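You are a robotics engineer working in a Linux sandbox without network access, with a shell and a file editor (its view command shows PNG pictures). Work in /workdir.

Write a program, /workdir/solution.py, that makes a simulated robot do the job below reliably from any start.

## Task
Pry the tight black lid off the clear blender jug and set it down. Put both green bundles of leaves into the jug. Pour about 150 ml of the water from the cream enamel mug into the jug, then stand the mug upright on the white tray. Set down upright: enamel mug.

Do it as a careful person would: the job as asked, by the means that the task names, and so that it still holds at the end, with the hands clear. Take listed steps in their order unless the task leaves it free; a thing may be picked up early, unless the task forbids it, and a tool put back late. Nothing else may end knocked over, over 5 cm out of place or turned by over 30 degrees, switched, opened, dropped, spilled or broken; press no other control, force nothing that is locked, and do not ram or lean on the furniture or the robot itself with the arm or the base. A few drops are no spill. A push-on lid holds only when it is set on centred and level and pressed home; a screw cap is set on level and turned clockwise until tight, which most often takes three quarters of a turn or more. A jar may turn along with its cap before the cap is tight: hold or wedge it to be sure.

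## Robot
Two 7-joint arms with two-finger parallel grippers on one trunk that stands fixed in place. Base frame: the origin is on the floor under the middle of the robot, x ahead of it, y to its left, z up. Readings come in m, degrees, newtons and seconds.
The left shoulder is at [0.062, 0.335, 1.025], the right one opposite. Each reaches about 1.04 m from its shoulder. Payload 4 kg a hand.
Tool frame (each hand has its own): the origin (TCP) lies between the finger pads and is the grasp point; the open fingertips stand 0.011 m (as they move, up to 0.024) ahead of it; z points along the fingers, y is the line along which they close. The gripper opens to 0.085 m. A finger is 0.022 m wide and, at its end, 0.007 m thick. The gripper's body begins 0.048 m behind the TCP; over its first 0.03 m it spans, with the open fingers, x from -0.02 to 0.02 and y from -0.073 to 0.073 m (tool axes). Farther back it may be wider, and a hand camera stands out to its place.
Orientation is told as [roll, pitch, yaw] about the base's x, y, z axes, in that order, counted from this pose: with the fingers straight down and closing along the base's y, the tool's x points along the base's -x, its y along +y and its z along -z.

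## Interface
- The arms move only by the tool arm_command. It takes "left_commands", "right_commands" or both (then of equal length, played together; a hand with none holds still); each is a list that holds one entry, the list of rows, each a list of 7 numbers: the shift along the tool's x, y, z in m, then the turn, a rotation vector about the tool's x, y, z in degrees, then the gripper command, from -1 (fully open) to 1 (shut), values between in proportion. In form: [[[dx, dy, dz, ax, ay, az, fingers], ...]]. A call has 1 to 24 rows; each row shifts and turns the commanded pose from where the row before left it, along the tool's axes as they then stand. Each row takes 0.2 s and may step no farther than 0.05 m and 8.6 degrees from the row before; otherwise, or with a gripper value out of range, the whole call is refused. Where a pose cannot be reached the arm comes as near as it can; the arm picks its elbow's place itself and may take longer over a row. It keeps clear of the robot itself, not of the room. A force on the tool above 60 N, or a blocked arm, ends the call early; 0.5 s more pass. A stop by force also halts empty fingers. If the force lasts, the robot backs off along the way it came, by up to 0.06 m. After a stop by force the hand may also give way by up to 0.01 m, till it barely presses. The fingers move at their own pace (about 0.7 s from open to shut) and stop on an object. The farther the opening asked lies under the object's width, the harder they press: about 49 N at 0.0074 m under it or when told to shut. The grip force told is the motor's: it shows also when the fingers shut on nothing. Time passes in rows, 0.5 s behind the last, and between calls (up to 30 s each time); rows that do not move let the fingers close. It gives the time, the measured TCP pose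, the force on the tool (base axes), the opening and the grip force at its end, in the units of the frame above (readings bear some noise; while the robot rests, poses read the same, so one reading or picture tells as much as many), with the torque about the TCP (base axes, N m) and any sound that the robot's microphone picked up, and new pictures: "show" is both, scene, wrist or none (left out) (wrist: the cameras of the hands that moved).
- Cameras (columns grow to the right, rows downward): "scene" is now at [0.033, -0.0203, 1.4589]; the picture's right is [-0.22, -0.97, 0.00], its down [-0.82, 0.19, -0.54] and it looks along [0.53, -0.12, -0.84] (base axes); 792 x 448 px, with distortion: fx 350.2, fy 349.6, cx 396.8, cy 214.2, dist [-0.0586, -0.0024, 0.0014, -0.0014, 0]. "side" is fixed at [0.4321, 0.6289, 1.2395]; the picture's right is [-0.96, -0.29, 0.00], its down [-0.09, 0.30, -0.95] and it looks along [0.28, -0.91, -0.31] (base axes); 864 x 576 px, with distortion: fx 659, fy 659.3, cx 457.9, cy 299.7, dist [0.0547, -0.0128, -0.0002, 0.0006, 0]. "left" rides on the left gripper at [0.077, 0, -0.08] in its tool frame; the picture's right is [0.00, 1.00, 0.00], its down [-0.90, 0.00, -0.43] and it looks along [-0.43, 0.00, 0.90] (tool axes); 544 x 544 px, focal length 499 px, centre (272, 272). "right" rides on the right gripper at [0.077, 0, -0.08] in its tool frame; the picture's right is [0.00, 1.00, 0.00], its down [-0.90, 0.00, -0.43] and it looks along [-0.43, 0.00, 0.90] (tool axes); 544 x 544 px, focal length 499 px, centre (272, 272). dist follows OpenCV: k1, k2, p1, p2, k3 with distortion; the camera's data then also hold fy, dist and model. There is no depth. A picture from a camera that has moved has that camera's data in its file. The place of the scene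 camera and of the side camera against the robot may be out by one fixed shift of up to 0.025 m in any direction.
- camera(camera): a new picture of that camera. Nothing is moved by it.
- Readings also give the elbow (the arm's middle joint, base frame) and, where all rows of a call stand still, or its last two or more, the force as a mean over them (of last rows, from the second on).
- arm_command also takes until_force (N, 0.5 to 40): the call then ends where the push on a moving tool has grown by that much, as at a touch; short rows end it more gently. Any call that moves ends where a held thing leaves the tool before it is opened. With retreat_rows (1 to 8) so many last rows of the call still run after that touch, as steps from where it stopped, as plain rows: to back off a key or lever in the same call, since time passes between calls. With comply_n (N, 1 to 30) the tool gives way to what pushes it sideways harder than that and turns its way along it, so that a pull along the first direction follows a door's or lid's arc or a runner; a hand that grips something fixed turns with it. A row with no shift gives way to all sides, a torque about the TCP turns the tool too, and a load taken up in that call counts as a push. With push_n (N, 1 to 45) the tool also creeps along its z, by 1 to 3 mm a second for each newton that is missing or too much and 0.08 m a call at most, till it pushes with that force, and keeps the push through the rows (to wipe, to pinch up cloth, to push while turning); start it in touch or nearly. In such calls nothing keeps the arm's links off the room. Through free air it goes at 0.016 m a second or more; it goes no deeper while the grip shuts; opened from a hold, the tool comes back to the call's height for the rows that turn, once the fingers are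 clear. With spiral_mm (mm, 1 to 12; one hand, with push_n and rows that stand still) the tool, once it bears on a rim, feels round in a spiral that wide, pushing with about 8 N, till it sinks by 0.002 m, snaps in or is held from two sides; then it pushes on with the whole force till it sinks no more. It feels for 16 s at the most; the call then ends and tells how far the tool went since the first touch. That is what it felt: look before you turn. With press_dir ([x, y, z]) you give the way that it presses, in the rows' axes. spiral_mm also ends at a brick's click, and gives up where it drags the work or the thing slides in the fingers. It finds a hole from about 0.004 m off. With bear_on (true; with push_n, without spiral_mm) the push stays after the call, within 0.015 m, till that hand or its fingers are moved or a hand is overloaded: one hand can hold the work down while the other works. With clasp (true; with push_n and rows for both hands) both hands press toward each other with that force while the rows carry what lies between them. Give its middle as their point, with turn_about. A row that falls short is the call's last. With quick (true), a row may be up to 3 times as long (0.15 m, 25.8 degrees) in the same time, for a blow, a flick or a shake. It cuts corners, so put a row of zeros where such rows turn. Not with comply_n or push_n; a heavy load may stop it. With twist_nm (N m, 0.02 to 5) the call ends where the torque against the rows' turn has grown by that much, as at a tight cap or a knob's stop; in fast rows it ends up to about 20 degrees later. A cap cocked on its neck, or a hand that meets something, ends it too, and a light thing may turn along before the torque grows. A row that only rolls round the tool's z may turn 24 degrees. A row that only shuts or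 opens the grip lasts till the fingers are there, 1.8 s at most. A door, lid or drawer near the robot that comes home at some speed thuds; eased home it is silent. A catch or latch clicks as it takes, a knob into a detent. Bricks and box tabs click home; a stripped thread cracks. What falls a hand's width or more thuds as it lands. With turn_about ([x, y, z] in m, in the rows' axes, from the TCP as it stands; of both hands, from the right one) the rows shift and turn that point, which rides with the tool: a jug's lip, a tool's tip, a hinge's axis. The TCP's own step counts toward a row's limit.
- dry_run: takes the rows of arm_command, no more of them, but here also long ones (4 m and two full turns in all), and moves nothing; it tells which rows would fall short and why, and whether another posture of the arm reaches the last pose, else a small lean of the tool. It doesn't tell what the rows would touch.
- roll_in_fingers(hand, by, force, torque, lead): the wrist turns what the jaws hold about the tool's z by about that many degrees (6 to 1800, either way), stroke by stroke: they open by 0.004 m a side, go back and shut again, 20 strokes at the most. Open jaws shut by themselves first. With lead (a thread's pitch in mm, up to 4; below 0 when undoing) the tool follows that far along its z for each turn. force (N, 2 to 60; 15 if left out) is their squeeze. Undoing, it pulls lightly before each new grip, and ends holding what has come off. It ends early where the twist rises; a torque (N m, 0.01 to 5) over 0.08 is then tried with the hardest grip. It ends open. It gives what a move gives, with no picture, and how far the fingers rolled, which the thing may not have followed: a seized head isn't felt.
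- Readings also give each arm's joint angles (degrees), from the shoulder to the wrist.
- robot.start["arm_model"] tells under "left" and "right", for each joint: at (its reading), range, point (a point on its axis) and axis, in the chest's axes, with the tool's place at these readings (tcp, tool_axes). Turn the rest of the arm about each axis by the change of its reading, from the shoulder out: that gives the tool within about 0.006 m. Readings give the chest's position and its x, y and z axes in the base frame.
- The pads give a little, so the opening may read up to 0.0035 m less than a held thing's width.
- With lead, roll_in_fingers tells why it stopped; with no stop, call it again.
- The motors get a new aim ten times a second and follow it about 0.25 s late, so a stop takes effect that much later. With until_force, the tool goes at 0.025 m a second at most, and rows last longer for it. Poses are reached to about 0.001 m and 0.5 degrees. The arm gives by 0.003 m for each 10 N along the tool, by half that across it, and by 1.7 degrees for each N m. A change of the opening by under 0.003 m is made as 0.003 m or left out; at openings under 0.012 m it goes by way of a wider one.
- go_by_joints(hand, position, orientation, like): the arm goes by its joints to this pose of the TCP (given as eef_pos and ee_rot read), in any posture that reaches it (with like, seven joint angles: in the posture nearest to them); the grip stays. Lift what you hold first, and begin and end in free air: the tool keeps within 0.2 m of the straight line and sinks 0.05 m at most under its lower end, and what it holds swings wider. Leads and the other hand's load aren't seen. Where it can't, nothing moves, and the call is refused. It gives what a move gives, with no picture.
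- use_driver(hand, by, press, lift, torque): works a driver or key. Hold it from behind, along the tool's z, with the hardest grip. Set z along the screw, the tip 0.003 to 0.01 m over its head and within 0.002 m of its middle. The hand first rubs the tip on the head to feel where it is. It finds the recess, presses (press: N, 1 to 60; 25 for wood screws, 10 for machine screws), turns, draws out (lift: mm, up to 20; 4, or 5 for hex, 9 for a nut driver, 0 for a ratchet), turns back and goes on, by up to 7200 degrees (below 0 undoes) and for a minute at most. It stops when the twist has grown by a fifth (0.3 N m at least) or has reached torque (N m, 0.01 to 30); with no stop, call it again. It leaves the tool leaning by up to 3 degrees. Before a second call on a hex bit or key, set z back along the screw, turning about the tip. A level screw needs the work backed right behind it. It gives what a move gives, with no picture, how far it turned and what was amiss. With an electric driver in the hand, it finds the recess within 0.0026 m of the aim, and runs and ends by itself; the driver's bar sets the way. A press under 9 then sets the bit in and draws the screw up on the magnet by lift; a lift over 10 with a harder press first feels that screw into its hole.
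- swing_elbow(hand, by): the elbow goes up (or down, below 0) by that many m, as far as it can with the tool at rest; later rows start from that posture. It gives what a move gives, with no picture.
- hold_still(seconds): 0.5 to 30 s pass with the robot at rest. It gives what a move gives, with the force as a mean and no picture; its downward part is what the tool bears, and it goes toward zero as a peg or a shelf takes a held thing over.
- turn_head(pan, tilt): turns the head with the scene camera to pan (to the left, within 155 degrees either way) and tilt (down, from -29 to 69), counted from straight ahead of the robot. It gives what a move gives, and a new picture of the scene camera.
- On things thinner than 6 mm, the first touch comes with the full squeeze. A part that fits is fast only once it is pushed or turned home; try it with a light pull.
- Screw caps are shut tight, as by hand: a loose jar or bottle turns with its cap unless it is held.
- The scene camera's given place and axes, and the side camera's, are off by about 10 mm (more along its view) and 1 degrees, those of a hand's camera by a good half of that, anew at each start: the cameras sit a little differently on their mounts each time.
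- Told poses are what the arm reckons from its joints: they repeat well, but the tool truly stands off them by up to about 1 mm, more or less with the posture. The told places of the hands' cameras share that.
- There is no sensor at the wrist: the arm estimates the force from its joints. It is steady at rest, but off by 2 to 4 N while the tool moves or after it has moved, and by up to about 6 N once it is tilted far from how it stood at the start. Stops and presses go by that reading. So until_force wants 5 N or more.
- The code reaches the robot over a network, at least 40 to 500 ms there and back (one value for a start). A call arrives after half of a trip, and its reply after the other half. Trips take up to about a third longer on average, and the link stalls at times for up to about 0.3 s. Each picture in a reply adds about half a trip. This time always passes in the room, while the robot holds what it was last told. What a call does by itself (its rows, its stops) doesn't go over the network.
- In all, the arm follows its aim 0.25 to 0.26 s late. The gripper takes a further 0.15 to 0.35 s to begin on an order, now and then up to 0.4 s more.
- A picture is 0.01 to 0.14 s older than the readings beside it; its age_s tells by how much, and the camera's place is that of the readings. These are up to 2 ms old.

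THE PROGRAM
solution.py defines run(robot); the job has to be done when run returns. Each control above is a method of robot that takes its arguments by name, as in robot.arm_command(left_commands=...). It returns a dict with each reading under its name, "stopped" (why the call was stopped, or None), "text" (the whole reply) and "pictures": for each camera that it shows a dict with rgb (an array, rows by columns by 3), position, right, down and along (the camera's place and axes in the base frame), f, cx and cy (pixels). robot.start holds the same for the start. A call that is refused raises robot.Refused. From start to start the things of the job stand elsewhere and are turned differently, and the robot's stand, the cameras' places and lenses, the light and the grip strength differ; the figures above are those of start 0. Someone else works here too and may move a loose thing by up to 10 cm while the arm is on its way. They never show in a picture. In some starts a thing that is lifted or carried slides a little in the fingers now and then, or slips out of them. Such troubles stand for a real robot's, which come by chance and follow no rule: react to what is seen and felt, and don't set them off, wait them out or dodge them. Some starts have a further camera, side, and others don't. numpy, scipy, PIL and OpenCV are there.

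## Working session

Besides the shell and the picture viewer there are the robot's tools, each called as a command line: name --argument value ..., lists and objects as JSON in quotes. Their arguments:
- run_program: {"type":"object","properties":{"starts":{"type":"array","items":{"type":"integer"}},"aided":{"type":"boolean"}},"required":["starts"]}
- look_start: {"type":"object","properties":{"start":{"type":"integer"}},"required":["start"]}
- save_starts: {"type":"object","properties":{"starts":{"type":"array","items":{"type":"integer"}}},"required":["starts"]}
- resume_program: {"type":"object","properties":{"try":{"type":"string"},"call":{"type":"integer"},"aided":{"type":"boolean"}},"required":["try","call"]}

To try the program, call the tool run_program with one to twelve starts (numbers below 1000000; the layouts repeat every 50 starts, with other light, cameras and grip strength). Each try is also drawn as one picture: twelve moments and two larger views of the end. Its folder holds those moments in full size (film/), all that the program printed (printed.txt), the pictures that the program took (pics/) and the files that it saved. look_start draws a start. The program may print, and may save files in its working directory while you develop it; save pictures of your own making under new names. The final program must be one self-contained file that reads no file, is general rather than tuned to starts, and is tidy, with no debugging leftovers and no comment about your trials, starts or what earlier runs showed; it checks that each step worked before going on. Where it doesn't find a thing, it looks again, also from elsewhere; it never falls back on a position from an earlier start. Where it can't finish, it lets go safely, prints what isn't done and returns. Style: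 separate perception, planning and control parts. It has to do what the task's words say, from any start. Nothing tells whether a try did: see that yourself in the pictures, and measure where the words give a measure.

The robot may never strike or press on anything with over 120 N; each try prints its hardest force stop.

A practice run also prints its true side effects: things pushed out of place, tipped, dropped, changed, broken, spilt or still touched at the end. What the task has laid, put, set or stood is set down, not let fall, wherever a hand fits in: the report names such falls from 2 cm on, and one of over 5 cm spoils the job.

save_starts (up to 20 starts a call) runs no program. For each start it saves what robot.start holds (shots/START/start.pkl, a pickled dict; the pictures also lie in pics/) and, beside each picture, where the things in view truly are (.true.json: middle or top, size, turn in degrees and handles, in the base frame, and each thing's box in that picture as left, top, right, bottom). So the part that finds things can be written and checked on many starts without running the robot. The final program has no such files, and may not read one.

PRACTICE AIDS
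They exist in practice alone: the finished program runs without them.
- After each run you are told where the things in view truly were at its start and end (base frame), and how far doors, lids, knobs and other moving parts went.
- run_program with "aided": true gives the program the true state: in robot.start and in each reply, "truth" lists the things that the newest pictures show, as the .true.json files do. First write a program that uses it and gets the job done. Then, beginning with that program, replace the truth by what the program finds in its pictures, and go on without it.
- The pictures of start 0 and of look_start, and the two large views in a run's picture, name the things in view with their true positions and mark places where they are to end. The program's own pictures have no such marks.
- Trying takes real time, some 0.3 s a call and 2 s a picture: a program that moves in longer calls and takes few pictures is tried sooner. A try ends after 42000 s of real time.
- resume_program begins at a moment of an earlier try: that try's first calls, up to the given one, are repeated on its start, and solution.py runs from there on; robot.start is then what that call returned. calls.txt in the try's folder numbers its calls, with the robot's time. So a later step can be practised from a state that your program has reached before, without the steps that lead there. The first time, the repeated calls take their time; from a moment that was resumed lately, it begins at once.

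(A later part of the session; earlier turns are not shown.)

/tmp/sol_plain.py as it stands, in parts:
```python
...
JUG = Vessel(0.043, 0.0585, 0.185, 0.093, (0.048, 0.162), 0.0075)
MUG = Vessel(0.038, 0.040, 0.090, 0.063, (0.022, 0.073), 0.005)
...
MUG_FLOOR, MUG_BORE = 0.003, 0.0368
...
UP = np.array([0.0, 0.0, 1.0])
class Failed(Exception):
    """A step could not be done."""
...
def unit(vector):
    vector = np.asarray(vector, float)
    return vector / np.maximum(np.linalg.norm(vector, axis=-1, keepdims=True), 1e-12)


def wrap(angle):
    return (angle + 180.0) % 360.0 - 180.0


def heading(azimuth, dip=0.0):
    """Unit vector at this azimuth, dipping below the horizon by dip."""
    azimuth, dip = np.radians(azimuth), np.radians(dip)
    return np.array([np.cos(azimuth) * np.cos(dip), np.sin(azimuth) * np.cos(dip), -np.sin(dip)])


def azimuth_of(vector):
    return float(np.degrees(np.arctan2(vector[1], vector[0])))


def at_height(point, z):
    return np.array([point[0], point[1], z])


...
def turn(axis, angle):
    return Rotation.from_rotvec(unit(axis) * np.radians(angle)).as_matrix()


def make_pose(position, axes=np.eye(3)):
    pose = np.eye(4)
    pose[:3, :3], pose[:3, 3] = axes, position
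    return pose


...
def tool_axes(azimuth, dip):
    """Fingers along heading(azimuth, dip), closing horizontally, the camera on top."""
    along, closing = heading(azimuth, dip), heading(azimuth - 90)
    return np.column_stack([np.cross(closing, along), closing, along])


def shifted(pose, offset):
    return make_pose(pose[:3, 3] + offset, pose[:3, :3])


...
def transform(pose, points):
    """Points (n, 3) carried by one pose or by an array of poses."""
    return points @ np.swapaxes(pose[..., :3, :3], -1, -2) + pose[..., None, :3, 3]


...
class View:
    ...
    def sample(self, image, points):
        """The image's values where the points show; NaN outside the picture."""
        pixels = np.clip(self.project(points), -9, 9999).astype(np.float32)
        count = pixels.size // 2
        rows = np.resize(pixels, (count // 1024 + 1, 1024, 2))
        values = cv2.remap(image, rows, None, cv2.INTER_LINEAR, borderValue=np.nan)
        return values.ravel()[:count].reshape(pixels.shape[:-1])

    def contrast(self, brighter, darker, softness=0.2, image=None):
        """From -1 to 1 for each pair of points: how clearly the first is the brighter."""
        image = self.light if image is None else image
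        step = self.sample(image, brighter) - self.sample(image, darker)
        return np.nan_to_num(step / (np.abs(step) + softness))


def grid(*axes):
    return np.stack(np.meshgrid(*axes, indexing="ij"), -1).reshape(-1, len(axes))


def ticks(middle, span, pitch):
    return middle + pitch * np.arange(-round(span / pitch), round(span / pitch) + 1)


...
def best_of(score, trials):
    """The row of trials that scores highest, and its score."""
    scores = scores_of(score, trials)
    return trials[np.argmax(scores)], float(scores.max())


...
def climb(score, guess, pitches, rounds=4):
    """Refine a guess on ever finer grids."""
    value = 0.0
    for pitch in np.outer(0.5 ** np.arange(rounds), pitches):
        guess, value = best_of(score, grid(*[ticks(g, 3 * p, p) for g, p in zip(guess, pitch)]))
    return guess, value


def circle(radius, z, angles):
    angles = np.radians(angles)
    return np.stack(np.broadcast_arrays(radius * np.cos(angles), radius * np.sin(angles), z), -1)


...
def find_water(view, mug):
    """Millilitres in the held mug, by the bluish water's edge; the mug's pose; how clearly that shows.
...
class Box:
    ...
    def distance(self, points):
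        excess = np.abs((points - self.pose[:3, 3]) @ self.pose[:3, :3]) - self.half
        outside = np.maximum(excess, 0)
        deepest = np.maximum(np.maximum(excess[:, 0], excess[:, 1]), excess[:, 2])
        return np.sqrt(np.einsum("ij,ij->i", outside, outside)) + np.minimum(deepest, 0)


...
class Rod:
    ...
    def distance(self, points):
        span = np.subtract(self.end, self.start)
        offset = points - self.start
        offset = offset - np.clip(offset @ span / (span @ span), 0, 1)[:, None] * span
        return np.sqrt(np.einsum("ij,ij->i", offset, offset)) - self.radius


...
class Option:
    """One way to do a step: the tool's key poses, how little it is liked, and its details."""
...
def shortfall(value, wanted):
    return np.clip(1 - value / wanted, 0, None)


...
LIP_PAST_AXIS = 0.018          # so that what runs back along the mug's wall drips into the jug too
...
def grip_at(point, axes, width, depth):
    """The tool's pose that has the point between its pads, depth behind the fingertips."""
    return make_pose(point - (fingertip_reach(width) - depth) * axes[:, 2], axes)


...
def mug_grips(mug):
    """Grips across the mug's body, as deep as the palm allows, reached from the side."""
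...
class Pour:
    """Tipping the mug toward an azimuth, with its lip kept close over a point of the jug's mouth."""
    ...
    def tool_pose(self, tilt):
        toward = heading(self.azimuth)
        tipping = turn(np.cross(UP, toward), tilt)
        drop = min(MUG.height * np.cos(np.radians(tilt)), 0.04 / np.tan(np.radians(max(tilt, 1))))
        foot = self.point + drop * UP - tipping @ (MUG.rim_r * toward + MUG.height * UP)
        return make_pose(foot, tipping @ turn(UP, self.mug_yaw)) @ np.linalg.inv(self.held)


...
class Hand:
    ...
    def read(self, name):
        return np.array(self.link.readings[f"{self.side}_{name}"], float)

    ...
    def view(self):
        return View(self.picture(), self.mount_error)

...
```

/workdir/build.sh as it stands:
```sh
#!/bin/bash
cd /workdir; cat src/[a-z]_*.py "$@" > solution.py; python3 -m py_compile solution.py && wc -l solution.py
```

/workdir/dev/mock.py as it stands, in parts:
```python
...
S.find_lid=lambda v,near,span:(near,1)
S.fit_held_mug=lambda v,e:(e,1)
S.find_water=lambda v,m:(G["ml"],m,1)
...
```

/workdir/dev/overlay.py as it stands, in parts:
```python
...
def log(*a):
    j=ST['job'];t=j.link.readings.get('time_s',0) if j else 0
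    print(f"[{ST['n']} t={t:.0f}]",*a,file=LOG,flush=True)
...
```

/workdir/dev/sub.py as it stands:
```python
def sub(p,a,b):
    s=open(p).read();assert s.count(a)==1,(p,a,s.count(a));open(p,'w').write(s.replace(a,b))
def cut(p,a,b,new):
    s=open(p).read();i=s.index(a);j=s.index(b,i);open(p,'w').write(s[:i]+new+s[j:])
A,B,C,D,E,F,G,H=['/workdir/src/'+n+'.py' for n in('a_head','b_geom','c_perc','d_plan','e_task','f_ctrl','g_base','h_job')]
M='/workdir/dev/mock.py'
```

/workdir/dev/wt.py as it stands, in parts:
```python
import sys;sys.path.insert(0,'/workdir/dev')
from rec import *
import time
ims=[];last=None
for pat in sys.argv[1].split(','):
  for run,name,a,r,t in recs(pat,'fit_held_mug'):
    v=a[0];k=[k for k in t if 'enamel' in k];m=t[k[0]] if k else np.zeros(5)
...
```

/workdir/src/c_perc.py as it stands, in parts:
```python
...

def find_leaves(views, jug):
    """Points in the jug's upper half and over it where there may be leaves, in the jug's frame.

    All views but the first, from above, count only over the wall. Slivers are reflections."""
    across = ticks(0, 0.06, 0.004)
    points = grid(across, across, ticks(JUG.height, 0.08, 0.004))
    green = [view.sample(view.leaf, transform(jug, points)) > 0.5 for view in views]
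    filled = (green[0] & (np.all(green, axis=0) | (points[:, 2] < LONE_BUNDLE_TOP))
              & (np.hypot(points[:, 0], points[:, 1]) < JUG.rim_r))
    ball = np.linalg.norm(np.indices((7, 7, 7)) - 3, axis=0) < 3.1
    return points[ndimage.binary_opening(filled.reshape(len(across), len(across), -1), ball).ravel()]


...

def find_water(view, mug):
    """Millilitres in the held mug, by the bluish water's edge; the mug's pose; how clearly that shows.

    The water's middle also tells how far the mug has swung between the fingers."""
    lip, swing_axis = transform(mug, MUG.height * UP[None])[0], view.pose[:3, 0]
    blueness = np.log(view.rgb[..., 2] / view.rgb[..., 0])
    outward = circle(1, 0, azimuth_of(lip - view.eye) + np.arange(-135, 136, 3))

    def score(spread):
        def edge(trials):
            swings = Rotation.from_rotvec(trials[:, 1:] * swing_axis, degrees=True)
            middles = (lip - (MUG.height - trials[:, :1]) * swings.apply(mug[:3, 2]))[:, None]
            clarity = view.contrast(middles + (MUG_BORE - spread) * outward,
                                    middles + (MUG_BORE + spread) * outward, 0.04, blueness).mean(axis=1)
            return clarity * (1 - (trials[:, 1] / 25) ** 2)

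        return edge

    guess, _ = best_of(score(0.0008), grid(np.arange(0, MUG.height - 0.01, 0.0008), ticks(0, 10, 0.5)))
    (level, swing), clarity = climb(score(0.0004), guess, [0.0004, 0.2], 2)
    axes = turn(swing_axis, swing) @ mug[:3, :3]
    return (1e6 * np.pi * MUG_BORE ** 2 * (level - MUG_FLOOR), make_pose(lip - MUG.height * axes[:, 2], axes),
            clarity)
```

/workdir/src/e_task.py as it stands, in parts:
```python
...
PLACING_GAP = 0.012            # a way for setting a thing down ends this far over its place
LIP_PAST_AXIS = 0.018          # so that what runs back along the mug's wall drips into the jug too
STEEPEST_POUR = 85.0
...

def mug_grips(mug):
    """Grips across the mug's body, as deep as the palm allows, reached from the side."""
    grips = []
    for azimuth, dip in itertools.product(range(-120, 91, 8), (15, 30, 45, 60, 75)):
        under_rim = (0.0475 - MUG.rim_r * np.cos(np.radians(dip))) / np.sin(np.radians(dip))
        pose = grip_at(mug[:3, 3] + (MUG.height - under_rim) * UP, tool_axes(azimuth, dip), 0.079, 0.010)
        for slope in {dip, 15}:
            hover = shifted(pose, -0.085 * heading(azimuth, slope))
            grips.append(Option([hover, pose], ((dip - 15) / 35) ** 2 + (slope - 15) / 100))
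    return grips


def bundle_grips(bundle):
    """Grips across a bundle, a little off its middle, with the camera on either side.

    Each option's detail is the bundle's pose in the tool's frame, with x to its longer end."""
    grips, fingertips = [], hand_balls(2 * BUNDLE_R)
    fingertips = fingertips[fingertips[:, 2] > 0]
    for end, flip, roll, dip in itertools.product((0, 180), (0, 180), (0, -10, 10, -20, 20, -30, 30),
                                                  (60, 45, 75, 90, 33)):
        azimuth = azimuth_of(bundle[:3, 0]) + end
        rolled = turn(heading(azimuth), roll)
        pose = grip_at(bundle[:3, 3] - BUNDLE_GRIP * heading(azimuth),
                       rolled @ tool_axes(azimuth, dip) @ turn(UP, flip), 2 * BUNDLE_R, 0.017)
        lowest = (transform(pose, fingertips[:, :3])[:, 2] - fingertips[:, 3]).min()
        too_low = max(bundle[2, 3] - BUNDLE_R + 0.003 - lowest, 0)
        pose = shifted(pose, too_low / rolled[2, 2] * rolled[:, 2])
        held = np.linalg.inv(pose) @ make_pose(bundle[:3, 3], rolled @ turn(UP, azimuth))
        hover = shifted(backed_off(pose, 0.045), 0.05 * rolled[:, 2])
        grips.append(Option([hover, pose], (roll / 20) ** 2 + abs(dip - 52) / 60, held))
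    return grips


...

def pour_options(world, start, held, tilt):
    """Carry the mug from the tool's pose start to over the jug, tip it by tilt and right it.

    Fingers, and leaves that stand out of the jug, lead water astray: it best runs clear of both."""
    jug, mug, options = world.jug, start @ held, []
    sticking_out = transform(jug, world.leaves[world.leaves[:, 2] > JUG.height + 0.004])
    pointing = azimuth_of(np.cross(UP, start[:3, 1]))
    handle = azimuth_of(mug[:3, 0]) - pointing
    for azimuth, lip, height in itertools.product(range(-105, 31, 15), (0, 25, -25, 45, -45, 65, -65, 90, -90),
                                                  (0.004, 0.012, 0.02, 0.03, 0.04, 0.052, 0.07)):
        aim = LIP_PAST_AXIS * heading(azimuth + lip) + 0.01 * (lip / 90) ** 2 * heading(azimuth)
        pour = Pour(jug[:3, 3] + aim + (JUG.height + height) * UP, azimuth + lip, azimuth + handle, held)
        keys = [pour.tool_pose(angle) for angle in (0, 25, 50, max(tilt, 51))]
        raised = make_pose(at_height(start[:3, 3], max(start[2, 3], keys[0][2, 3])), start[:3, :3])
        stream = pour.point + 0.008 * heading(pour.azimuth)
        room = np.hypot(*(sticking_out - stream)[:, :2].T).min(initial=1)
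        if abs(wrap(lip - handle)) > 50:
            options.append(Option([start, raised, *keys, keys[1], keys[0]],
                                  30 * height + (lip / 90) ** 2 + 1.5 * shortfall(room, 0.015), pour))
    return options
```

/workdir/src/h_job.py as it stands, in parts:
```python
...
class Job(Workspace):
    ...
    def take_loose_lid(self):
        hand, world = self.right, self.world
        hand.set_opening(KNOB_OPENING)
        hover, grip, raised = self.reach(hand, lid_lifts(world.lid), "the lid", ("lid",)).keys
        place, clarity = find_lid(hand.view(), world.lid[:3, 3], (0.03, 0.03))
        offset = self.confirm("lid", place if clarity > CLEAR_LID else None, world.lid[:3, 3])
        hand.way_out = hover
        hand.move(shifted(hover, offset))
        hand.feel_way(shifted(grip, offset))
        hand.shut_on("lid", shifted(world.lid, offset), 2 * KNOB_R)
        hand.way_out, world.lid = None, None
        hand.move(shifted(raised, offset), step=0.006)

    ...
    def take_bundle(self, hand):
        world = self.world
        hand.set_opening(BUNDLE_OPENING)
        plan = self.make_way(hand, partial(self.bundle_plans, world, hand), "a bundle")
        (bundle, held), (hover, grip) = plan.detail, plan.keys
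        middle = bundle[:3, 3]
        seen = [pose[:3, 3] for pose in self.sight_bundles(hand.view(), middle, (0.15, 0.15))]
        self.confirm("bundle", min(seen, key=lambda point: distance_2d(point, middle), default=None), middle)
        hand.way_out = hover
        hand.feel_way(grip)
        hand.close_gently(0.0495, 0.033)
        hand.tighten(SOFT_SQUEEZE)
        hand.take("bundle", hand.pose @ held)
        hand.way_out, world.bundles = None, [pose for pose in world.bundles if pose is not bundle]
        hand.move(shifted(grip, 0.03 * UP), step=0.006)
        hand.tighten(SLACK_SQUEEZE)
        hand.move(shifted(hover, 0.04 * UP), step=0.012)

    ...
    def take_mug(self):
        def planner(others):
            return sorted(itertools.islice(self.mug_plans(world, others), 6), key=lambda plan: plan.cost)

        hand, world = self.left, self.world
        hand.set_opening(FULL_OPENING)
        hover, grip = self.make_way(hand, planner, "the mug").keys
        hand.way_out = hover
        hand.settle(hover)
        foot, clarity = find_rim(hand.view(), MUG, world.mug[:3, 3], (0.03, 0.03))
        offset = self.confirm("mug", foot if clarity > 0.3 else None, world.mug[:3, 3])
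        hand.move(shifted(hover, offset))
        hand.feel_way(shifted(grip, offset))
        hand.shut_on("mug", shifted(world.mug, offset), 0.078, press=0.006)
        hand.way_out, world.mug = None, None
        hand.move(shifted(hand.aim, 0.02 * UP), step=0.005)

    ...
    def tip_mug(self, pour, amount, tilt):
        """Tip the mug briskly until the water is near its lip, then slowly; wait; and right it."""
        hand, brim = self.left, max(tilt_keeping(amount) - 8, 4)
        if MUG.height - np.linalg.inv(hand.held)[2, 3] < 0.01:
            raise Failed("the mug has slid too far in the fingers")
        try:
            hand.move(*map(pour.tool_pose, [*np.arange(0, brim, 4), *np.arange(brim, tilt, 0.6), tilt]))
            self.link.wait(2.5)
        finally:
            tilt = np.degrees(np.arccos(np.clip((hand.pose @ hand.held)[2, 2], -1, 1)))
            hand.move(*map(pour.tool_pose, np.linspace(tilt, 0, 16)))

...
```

```bash
cd /workdir; cat > /tmp/e1.py <<'EOF'
import sys;sys.path.insert(0,'/workdir/dev')
from sub import *
# water: two tilt parameters
cut(C,'def find_water(view, mug):','    axes = turn(swing_axis, swing)','''def find_water(view, mug):
    """Millilitres in the held mug, by the bluish water's edge; the mug's pose; how clearly that shows.

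    The water's middle also tells how far the mug has swung between the fingers, and leans aside."""
    lip, across = transform(mug, MUG.height * UP[None])[0], view.pose[:3, 0]
    turn_axes = np.array([across, unit(np.cross(UP, across))])
    blueness = np.log(view.rgb[..., 2] / view.rgb[..., 0])
    outward = circle(1, 0, azimuth_of(lip - view.eye) + np.arange(-135, 136, 3))

    def score(spread):
        def edge(trials):
            turns = Rotation.from_rotvec(trials[:, 1:] @ turn_axes, degrees=True)
            middles = (lip - (MUG.height - trials[:, :1]) * turns.apply(mug[:3, 2]))[:, None]
            clarity = view.contrast(middles + (MUG_BORE - spread) * outward,
                                    middles + (MUG_BORE + spread) * outward, 0.04, blueness).mean(axis=1)
            return clarity * (1 - ((trials[:, 1:] / [25, 15]) ** 2).sum(axis=1))

        return edge

    trials = grid(np.arange(0, MUG.height - 0.01, 0.0012), ticks(0, 14, 0.7), ticks(0, 4, 0.7))
    (level, *angles), clarity = climb(score(0.0004), best_of(score(0.0008), trials)[0], [0.0004, 0.25, 0.25], 2)
''')
sub(C,'    axes = turn(swing_axis, swing) @ mug[:3, :3]','    axes = Rotation.from_rotvec(angles @ turn_axes, degrees=True).as_matrix() @ mug[:3, :3]')
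sub(C,'def find_leaves(views, jug):','''def bundle_lies_at(view, pose):
    """Whether it is green all along where a bundle should lie."""
    points = transform(pose, grid(np.linspace(-0.05, 0.05, 11), [-0.01, 0, 0.01], [0]))
    return np.nan_to_num(view.sample(view.leaf, points)).mean() > 0.92


def find_leaves(views, jug):''')
cut(H,'        middle = bundle[:3, 3]\n','        hand.way_out = hover\n','''        if not bundle_lies_at(hand.view(), bundle):
            raise Failed("the bundle is not where it was")
''')
sub(M,"S.fit_held_mug=","S.bundle_lies_at=lambda v,p:True\nS.fit_held_mug=")
# mug grips
cut(E,'def mug_grips(mug):','def bundle_grips','''def mug_grips(mug):
    """Grips across the mug's body, as deep as the palm allows, reached from the side.

    The wall has eight flats; held askew of them, the mug turns in the fingers."""
    grips = []
    for offset, dip in itertools.product(np.arange(0, 360, 7.5), (15, 30, 45, 60, 75)):
        azimuth, askew = wrap(azimuth_of(mug[:3, 0]) + offset), abs(offset % 45 - 22.5)
        if not -120 <= azimuth <= 90:
            continue
        palm = 0.0475 if dip < 30 else 0.0455
        under_rim = (palm - MUG.rim_r * np.cos(np.radians(dip))) / np.sin(np.radians(dip))
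        pose = grip_at(mug[:3, 3] + (MUG.height - under_rim) * UP, tool_axes(azimuth, dip), 0.079, 0.010)
        for slope in {dip, 15}:
            hover = shifted(pose, -0.085 * heading(azimuth, slope))
            grips.append(Option([hover, pose], ((dip - 15) / 35) ** 2 + (slope - 15) / 100 + min(askew / 19, 0.8)))
    return grips


''')
sub(H,'0.078, press=0.006','0.078, press=0.007')
# pour
sub(E,"LIP_PAST_AXIS = 0.018 ","LIP_PAST_AXIS = 0.011 ")
s=open(E).read();i=s.index('def pour_options(')
open(E,'w').write(s[:i]+'''def pour_spot(world, azimuth):
    """(cost, point) for the lip in the jug's mouth, when pouring toward this azimuth.

    Leaves that stand out of the jug lead water astray, most of all those under the mug."""
    leaves = transform(world.jug, world.leaves[world.leaves[:, 2] > JUG.height + 0.004])
    mouth, toward, spots = world.jug[:3, 3] + JUG.height * UP, heading(azimuth), []
    for aside in (0, 0.012, -0.012):
        point = mouth + LIP_PAST_AXIS * toward + aside * heading(azimuth + 90)
        stream = Rod(*(at_height(point + reach * toward, 0) for reach in (-0.04, 0.008)), 0)
        room = stream.distance(leaves * [1, 1, 0]).min(initial=1)
        spots.append((2.5 * shortfall(room, 0.015) + 20 * abs(aside), point))
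    return min(spots, key=lambda spot: spot[0])


def pour_options(world, start, held, tilt):
    """Carry the mug from the tool's pose start to over the jug, tip it by tilt and right it.

    The water best runs over the lip well away from the fingers."""
    mug, options = start @ held, []
    handle = azimuth_of(mug[:3, 0]) - azimuth_of(np.cross(UP, start[:3, 1]))
    for azimuth, lip in itertools.product(range(-105, 31, 15), (0, 25, -25, 45, -45, 65, -65, 90, -90)):
        if abs(wrap(lip - handle)) < 50:
            continue
        cost, spot = pour_spot(world, azimuth + lip)
        spot = spot + 0.01 * (lip / 90) ** 2 * heading(azimuth)
        for height in (0.004, 0.012, 0.02, 0.03, 0.04, 0.052, 0.07):
            pour = Pour(spot + height * UP, azimuth + lip, azimuth + handle, held)
            keys = [pour.tool_pose(angle) for angle in (0, 25, 50, max(tilt, 51))]
            raised = make_pose(at_height(start[:3, 3], max(start[2, 3], keys[0][2, 3])), start[:3, :3])
            options.append(Option([start, raised, *keys, keys[1], keys[0]],
                                  cost + 30 * height + (lip / 90) ** 2, pour))
    return options
''')
sub(H,'np.arange(brim, tilt, 0.6)','np.arange(brim, tilt, 2.0)')
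sub(H,'"""Tip the mug briskly until the water is near its lip, then slowly; wait; and right it."""','"""Tip the mug, wait and right it. Tipped too slowly, the water would creep down its wall."""')
EOF
python3 /tmp/e1.py && python3 dev/wt.py 046_start50 && cat dev/grips.py | head -30
```

```text
046_start50 197 lip 0.59 slide [-0.9 -0.7  1.8] ml 199 c 0.78 swing 0.5 tilt rigid 0.4 fit 0.9 true 1
046_start50 201 lip 0.54 slide [-0.  -0.   0.2] ml 198 c 0.77 swing 0.5 tilt rigid 0.7 fit 0.3 true 1
046_start50 209 lip 0.44 slide [-1.8 -1.  -0. ] ml 58 c 0.63 swing 7.8 tilt rigid 0.3 fit 7.7 true 11
046_start50 217 lip 0.40 slide [-0.4  0.2 -0.8] ml 46 c 0.65 swing 8.3 tilt rigid 6.4 fit 2.8 true 6
046_start50 225 lip 0.41 slide [0.2 0.1 0.2] ml 35 c 0.63 swing 8.8 tilt rigid 8.6 fit 2.2 true 5
046_start50 260 lip 0.56 slide [-1.1 -0.   1.2] ml 35 c 0.75 swing 0.4 tilt rigid 0.0 fit 0.4 true 0
import re,glob,sys
rows=[]
for f in sorted(glob.glob('/workdir/runs/0[2-9]*/log.txt')):
    yaw=None;pend=None;cur=None
    for l in open(f):
        m=re.search(r'enamel cup \[([^\]]*)\]',l)
        if m:
            v=[float(x) for x in m.group(1).split()]
            if pend is None: yaw=v[3];mz=v[2];mx,my=v[:2]
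        m=re.search(r'travel \[left, the mug\].*P\(([-.\d]+),([-.\d]+),([-.\d]+) x@\S+ z@(-?\d+)/(\d+)\)\]',l)
        if m: pend=(int(m.group(4)),int(m.group(5)));continue
        m=re.search(r' l 1 p \[([^\]]*)\].*open (0.0735|0.0670|0.0660) gap (\S+) (\S+)',l)
        if m and pend and yaw is not None:
            import numpy as np
            p=np.array([float(x) for x in m.group(1).split()]);ax=np.array([mx,my])-0.014*np.array([np.cos(np.radians(yaw)),np.sin(np.radians(yaw))])
            h=np.array([np.cos(np.radians(pend[0])),np.sin(np.radians(pend[0]))]);d=ax-p[:2]
            rows.append(((pend[0]-yaw)%180,pend[1],m.group(2),m.group(3),m.group(4),round(1000*d@h,1),round(1000*(h[0]*d[1]-h[1]*d[0]),1),round(p[2]-mz+.045,3),f.split('/')[-2]));pend=None
for r in sorted(rows): print(*r)
```

```bash
cd /workdir; ./build.sh dev/overlay.py; time python3 dev/mock.py 'range(30)'
```

```text
2470 solution.py
0 T373 cpu26 carry(.59,-.24 .20/120) l dip60 roll0 top74 l dip60 roll0 top74 out20 mug dip45 q1=54 pour lip65 h40 carry(.60,-.44 .20/120)
1 T320 cpu26 l dip60 roll10 top66 l dip60 roll0 top74 out0 mug dip15 q1=8 pour lip-45 h40
2 T380 cpu26 carry(.64,-.30 .29/20) l dip60f roll0 top74 l dip60f roll0 top74 out20 mug dip15 q1=63 pour lip45 h40 carry(.86,-.49 .29/20)
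3 T302 cpu19 l dip75f roll10 top74 l dip60 roll0 top74 out0 mug dip15 q1=45 pour lip-90 h40
4 T292 cpu15 l dip75 roll10 top74 l dip60 roll10 top74 out50 mug dip30 q1=54 pour lip-90 h52
5 T303 cpu26 l dip75f roll0 top74 l dip60 roll0 top74 out20 mug dip15 q1=41 pour lip45 h40
6 T387 cpu26 carry(.79,-.15 TRAY .35/40) l dip60 roll10 top66 l dip60 roll10 top74 out50 mug dip30 q1=39 pour lip90 h70 carry(.67,-.47 .34/40)
7 T360 cpu35 carry(.59,-.25 .15/80) l dip60 roll0 top74 l dip45 roll0 top74 out35 mug dip45 q1=32 pour lip-45 h52 carry(.60,-.40 .15/80)
8 T377 cpu24 carry(.64,-.34 .13/40) l dip60 roll20 top66 l dip45f roll30 top82 out0 mug dip30 q1=47 pour lip-65 h40 carry(.73,-.43 .13/40)
9 T292 cpu31 l dip75f roll0 top74 l dip60f roll0 top74 out0 mug dip45 q1=70 pour lip65 h40
10 T298 cpu28 l dip60f roll10 top66 l dip60 roll0 top74 out50 mug dip30 q1=12 pour lip-45 h70
11 T322 cpu26 l dip75f roll10 top74 l dip60f roll0 top82 out35 mug dip15 q1=50 pour lip65 h52
12 T380 cpu30 carry(.60,-.24 .25/0) l dip60f roll10 top66 l dip45 roll0 top74 out0 mug dip15 q1=8 pour lip-45 h30 carry(.74,-.44 .24/0)
13 T420 cpu37 carry(.59,-.35 .07/100) l dip60f roll10 top66 l dip60f roll10 top74 out0 mug dip15 q1=68 pour lip45 h40 carry(.65,-.39 .07/100)
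14 T403 cpu29 carry(.67,-.13 .24/80) l dip75f roll30 top66 r dip60 roll0 top58 out0 mug dip30 q1=50 pour lip45 h30 carry(.80,-.33 .24/80)
15 T380 cpu32 carry(.60,-.21 .12/80) l dip60 roll10 top66 l dip60 roll0 top74 out0 mug dip30 q1=21 pour lip-45 h30 carry(.70,-.27 .12/80)
16 T363 cpu25 carry(.59,-.26 TRAY .27/80) l dip60f roll0 top74 l dip60f roll0 top74 out50 mug dip15 q1=39 pour lip45 h70 carry(.69,-.51 .27/80)
17 T334 cpu27 l dip60 roll10 top66 l dip60 roll30 top82 out20 mug dip30 q1=55 pour lip65 h40
18 T460 cpu48 carry(.80,.03 .44/40) l dip60 roll10 top66 l dip60 roll10 top82 out50 mug dip15 q1=46 pour lip45 h52 carry(.76,-.41 .44/40)
19 T366 cpu24 l dip75f roll10 top74 l dip60 roll0 top74 out20 mug dip15 q1=53 pour lip-90 h70
20 T370 cpu32 carry(.59,-.24 .15/120) l dip60f roll0 top74 l dip60 roll0 top74 out50 mug dip15 q1=36 pour lip45 h70 carry(.68,-.36 .15/120)
21 T389 cpu29 carry(.59,-.28 .16/80) l dip45 roll10 top42 l dip60 roll30 top82 out20 mug dip15 q1=51 pour lip45 h30 carry(.60,-.44 .16/80)
22 T374 cpu29 carry(.59,-.33 .07/80) l dip60 roll0 top74 l dip60 roll0 top74 out50 mug dip15 q1=76 pour lip45 h70 carry(.60,-.39 .06/80)
23 T351 cpu28 carry(.64,-.19 .18/100) l dip60f roll10 top66 l dip60 roll0 top74 out20 mug dip30 q1=17 pour lip-45 h40 carry(.81,-.23 .17/100)
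24 T332 cpu29 l dip45 roll10 top42 l dip60 roll30 top82 out50 mug dip30 q1=30 pour lip-65 h70
25 T331 cpu23 l dip75f roll10 top74 l dip60 roll0 top74 out0 mug dip30 q1=52 pour lip65 h40
26 T350 cpu27 l dip75 roll20 top66 l dip60 roll10 top74 out20 mug dip15 q1=53 pour lip65 h30
27 T445 cpu39 carry(.75,.01 .43/40) l dip60 roll10 top74 l dip60 roll0 top74 out50 mug dip15 q1=48 pour lip45 h52 carry(.79,-.41 .42/40)
28 T382 cpu32 carry(.62,-.21 .16/120) l dip60 roll10 top66 l dip60 roll20 top82 out50 mug dip15 q1=1 pour lip-45 h52 carry(.61,-.37 .16/120)
29 T330 cpu26 l dip90 roll10 top82 l dip60 roll0 top74 out0 mug dip15 q1=64 pour lip65 h30
real	7m20.213s
user	13m35.739s
sys	0m37.769s
```

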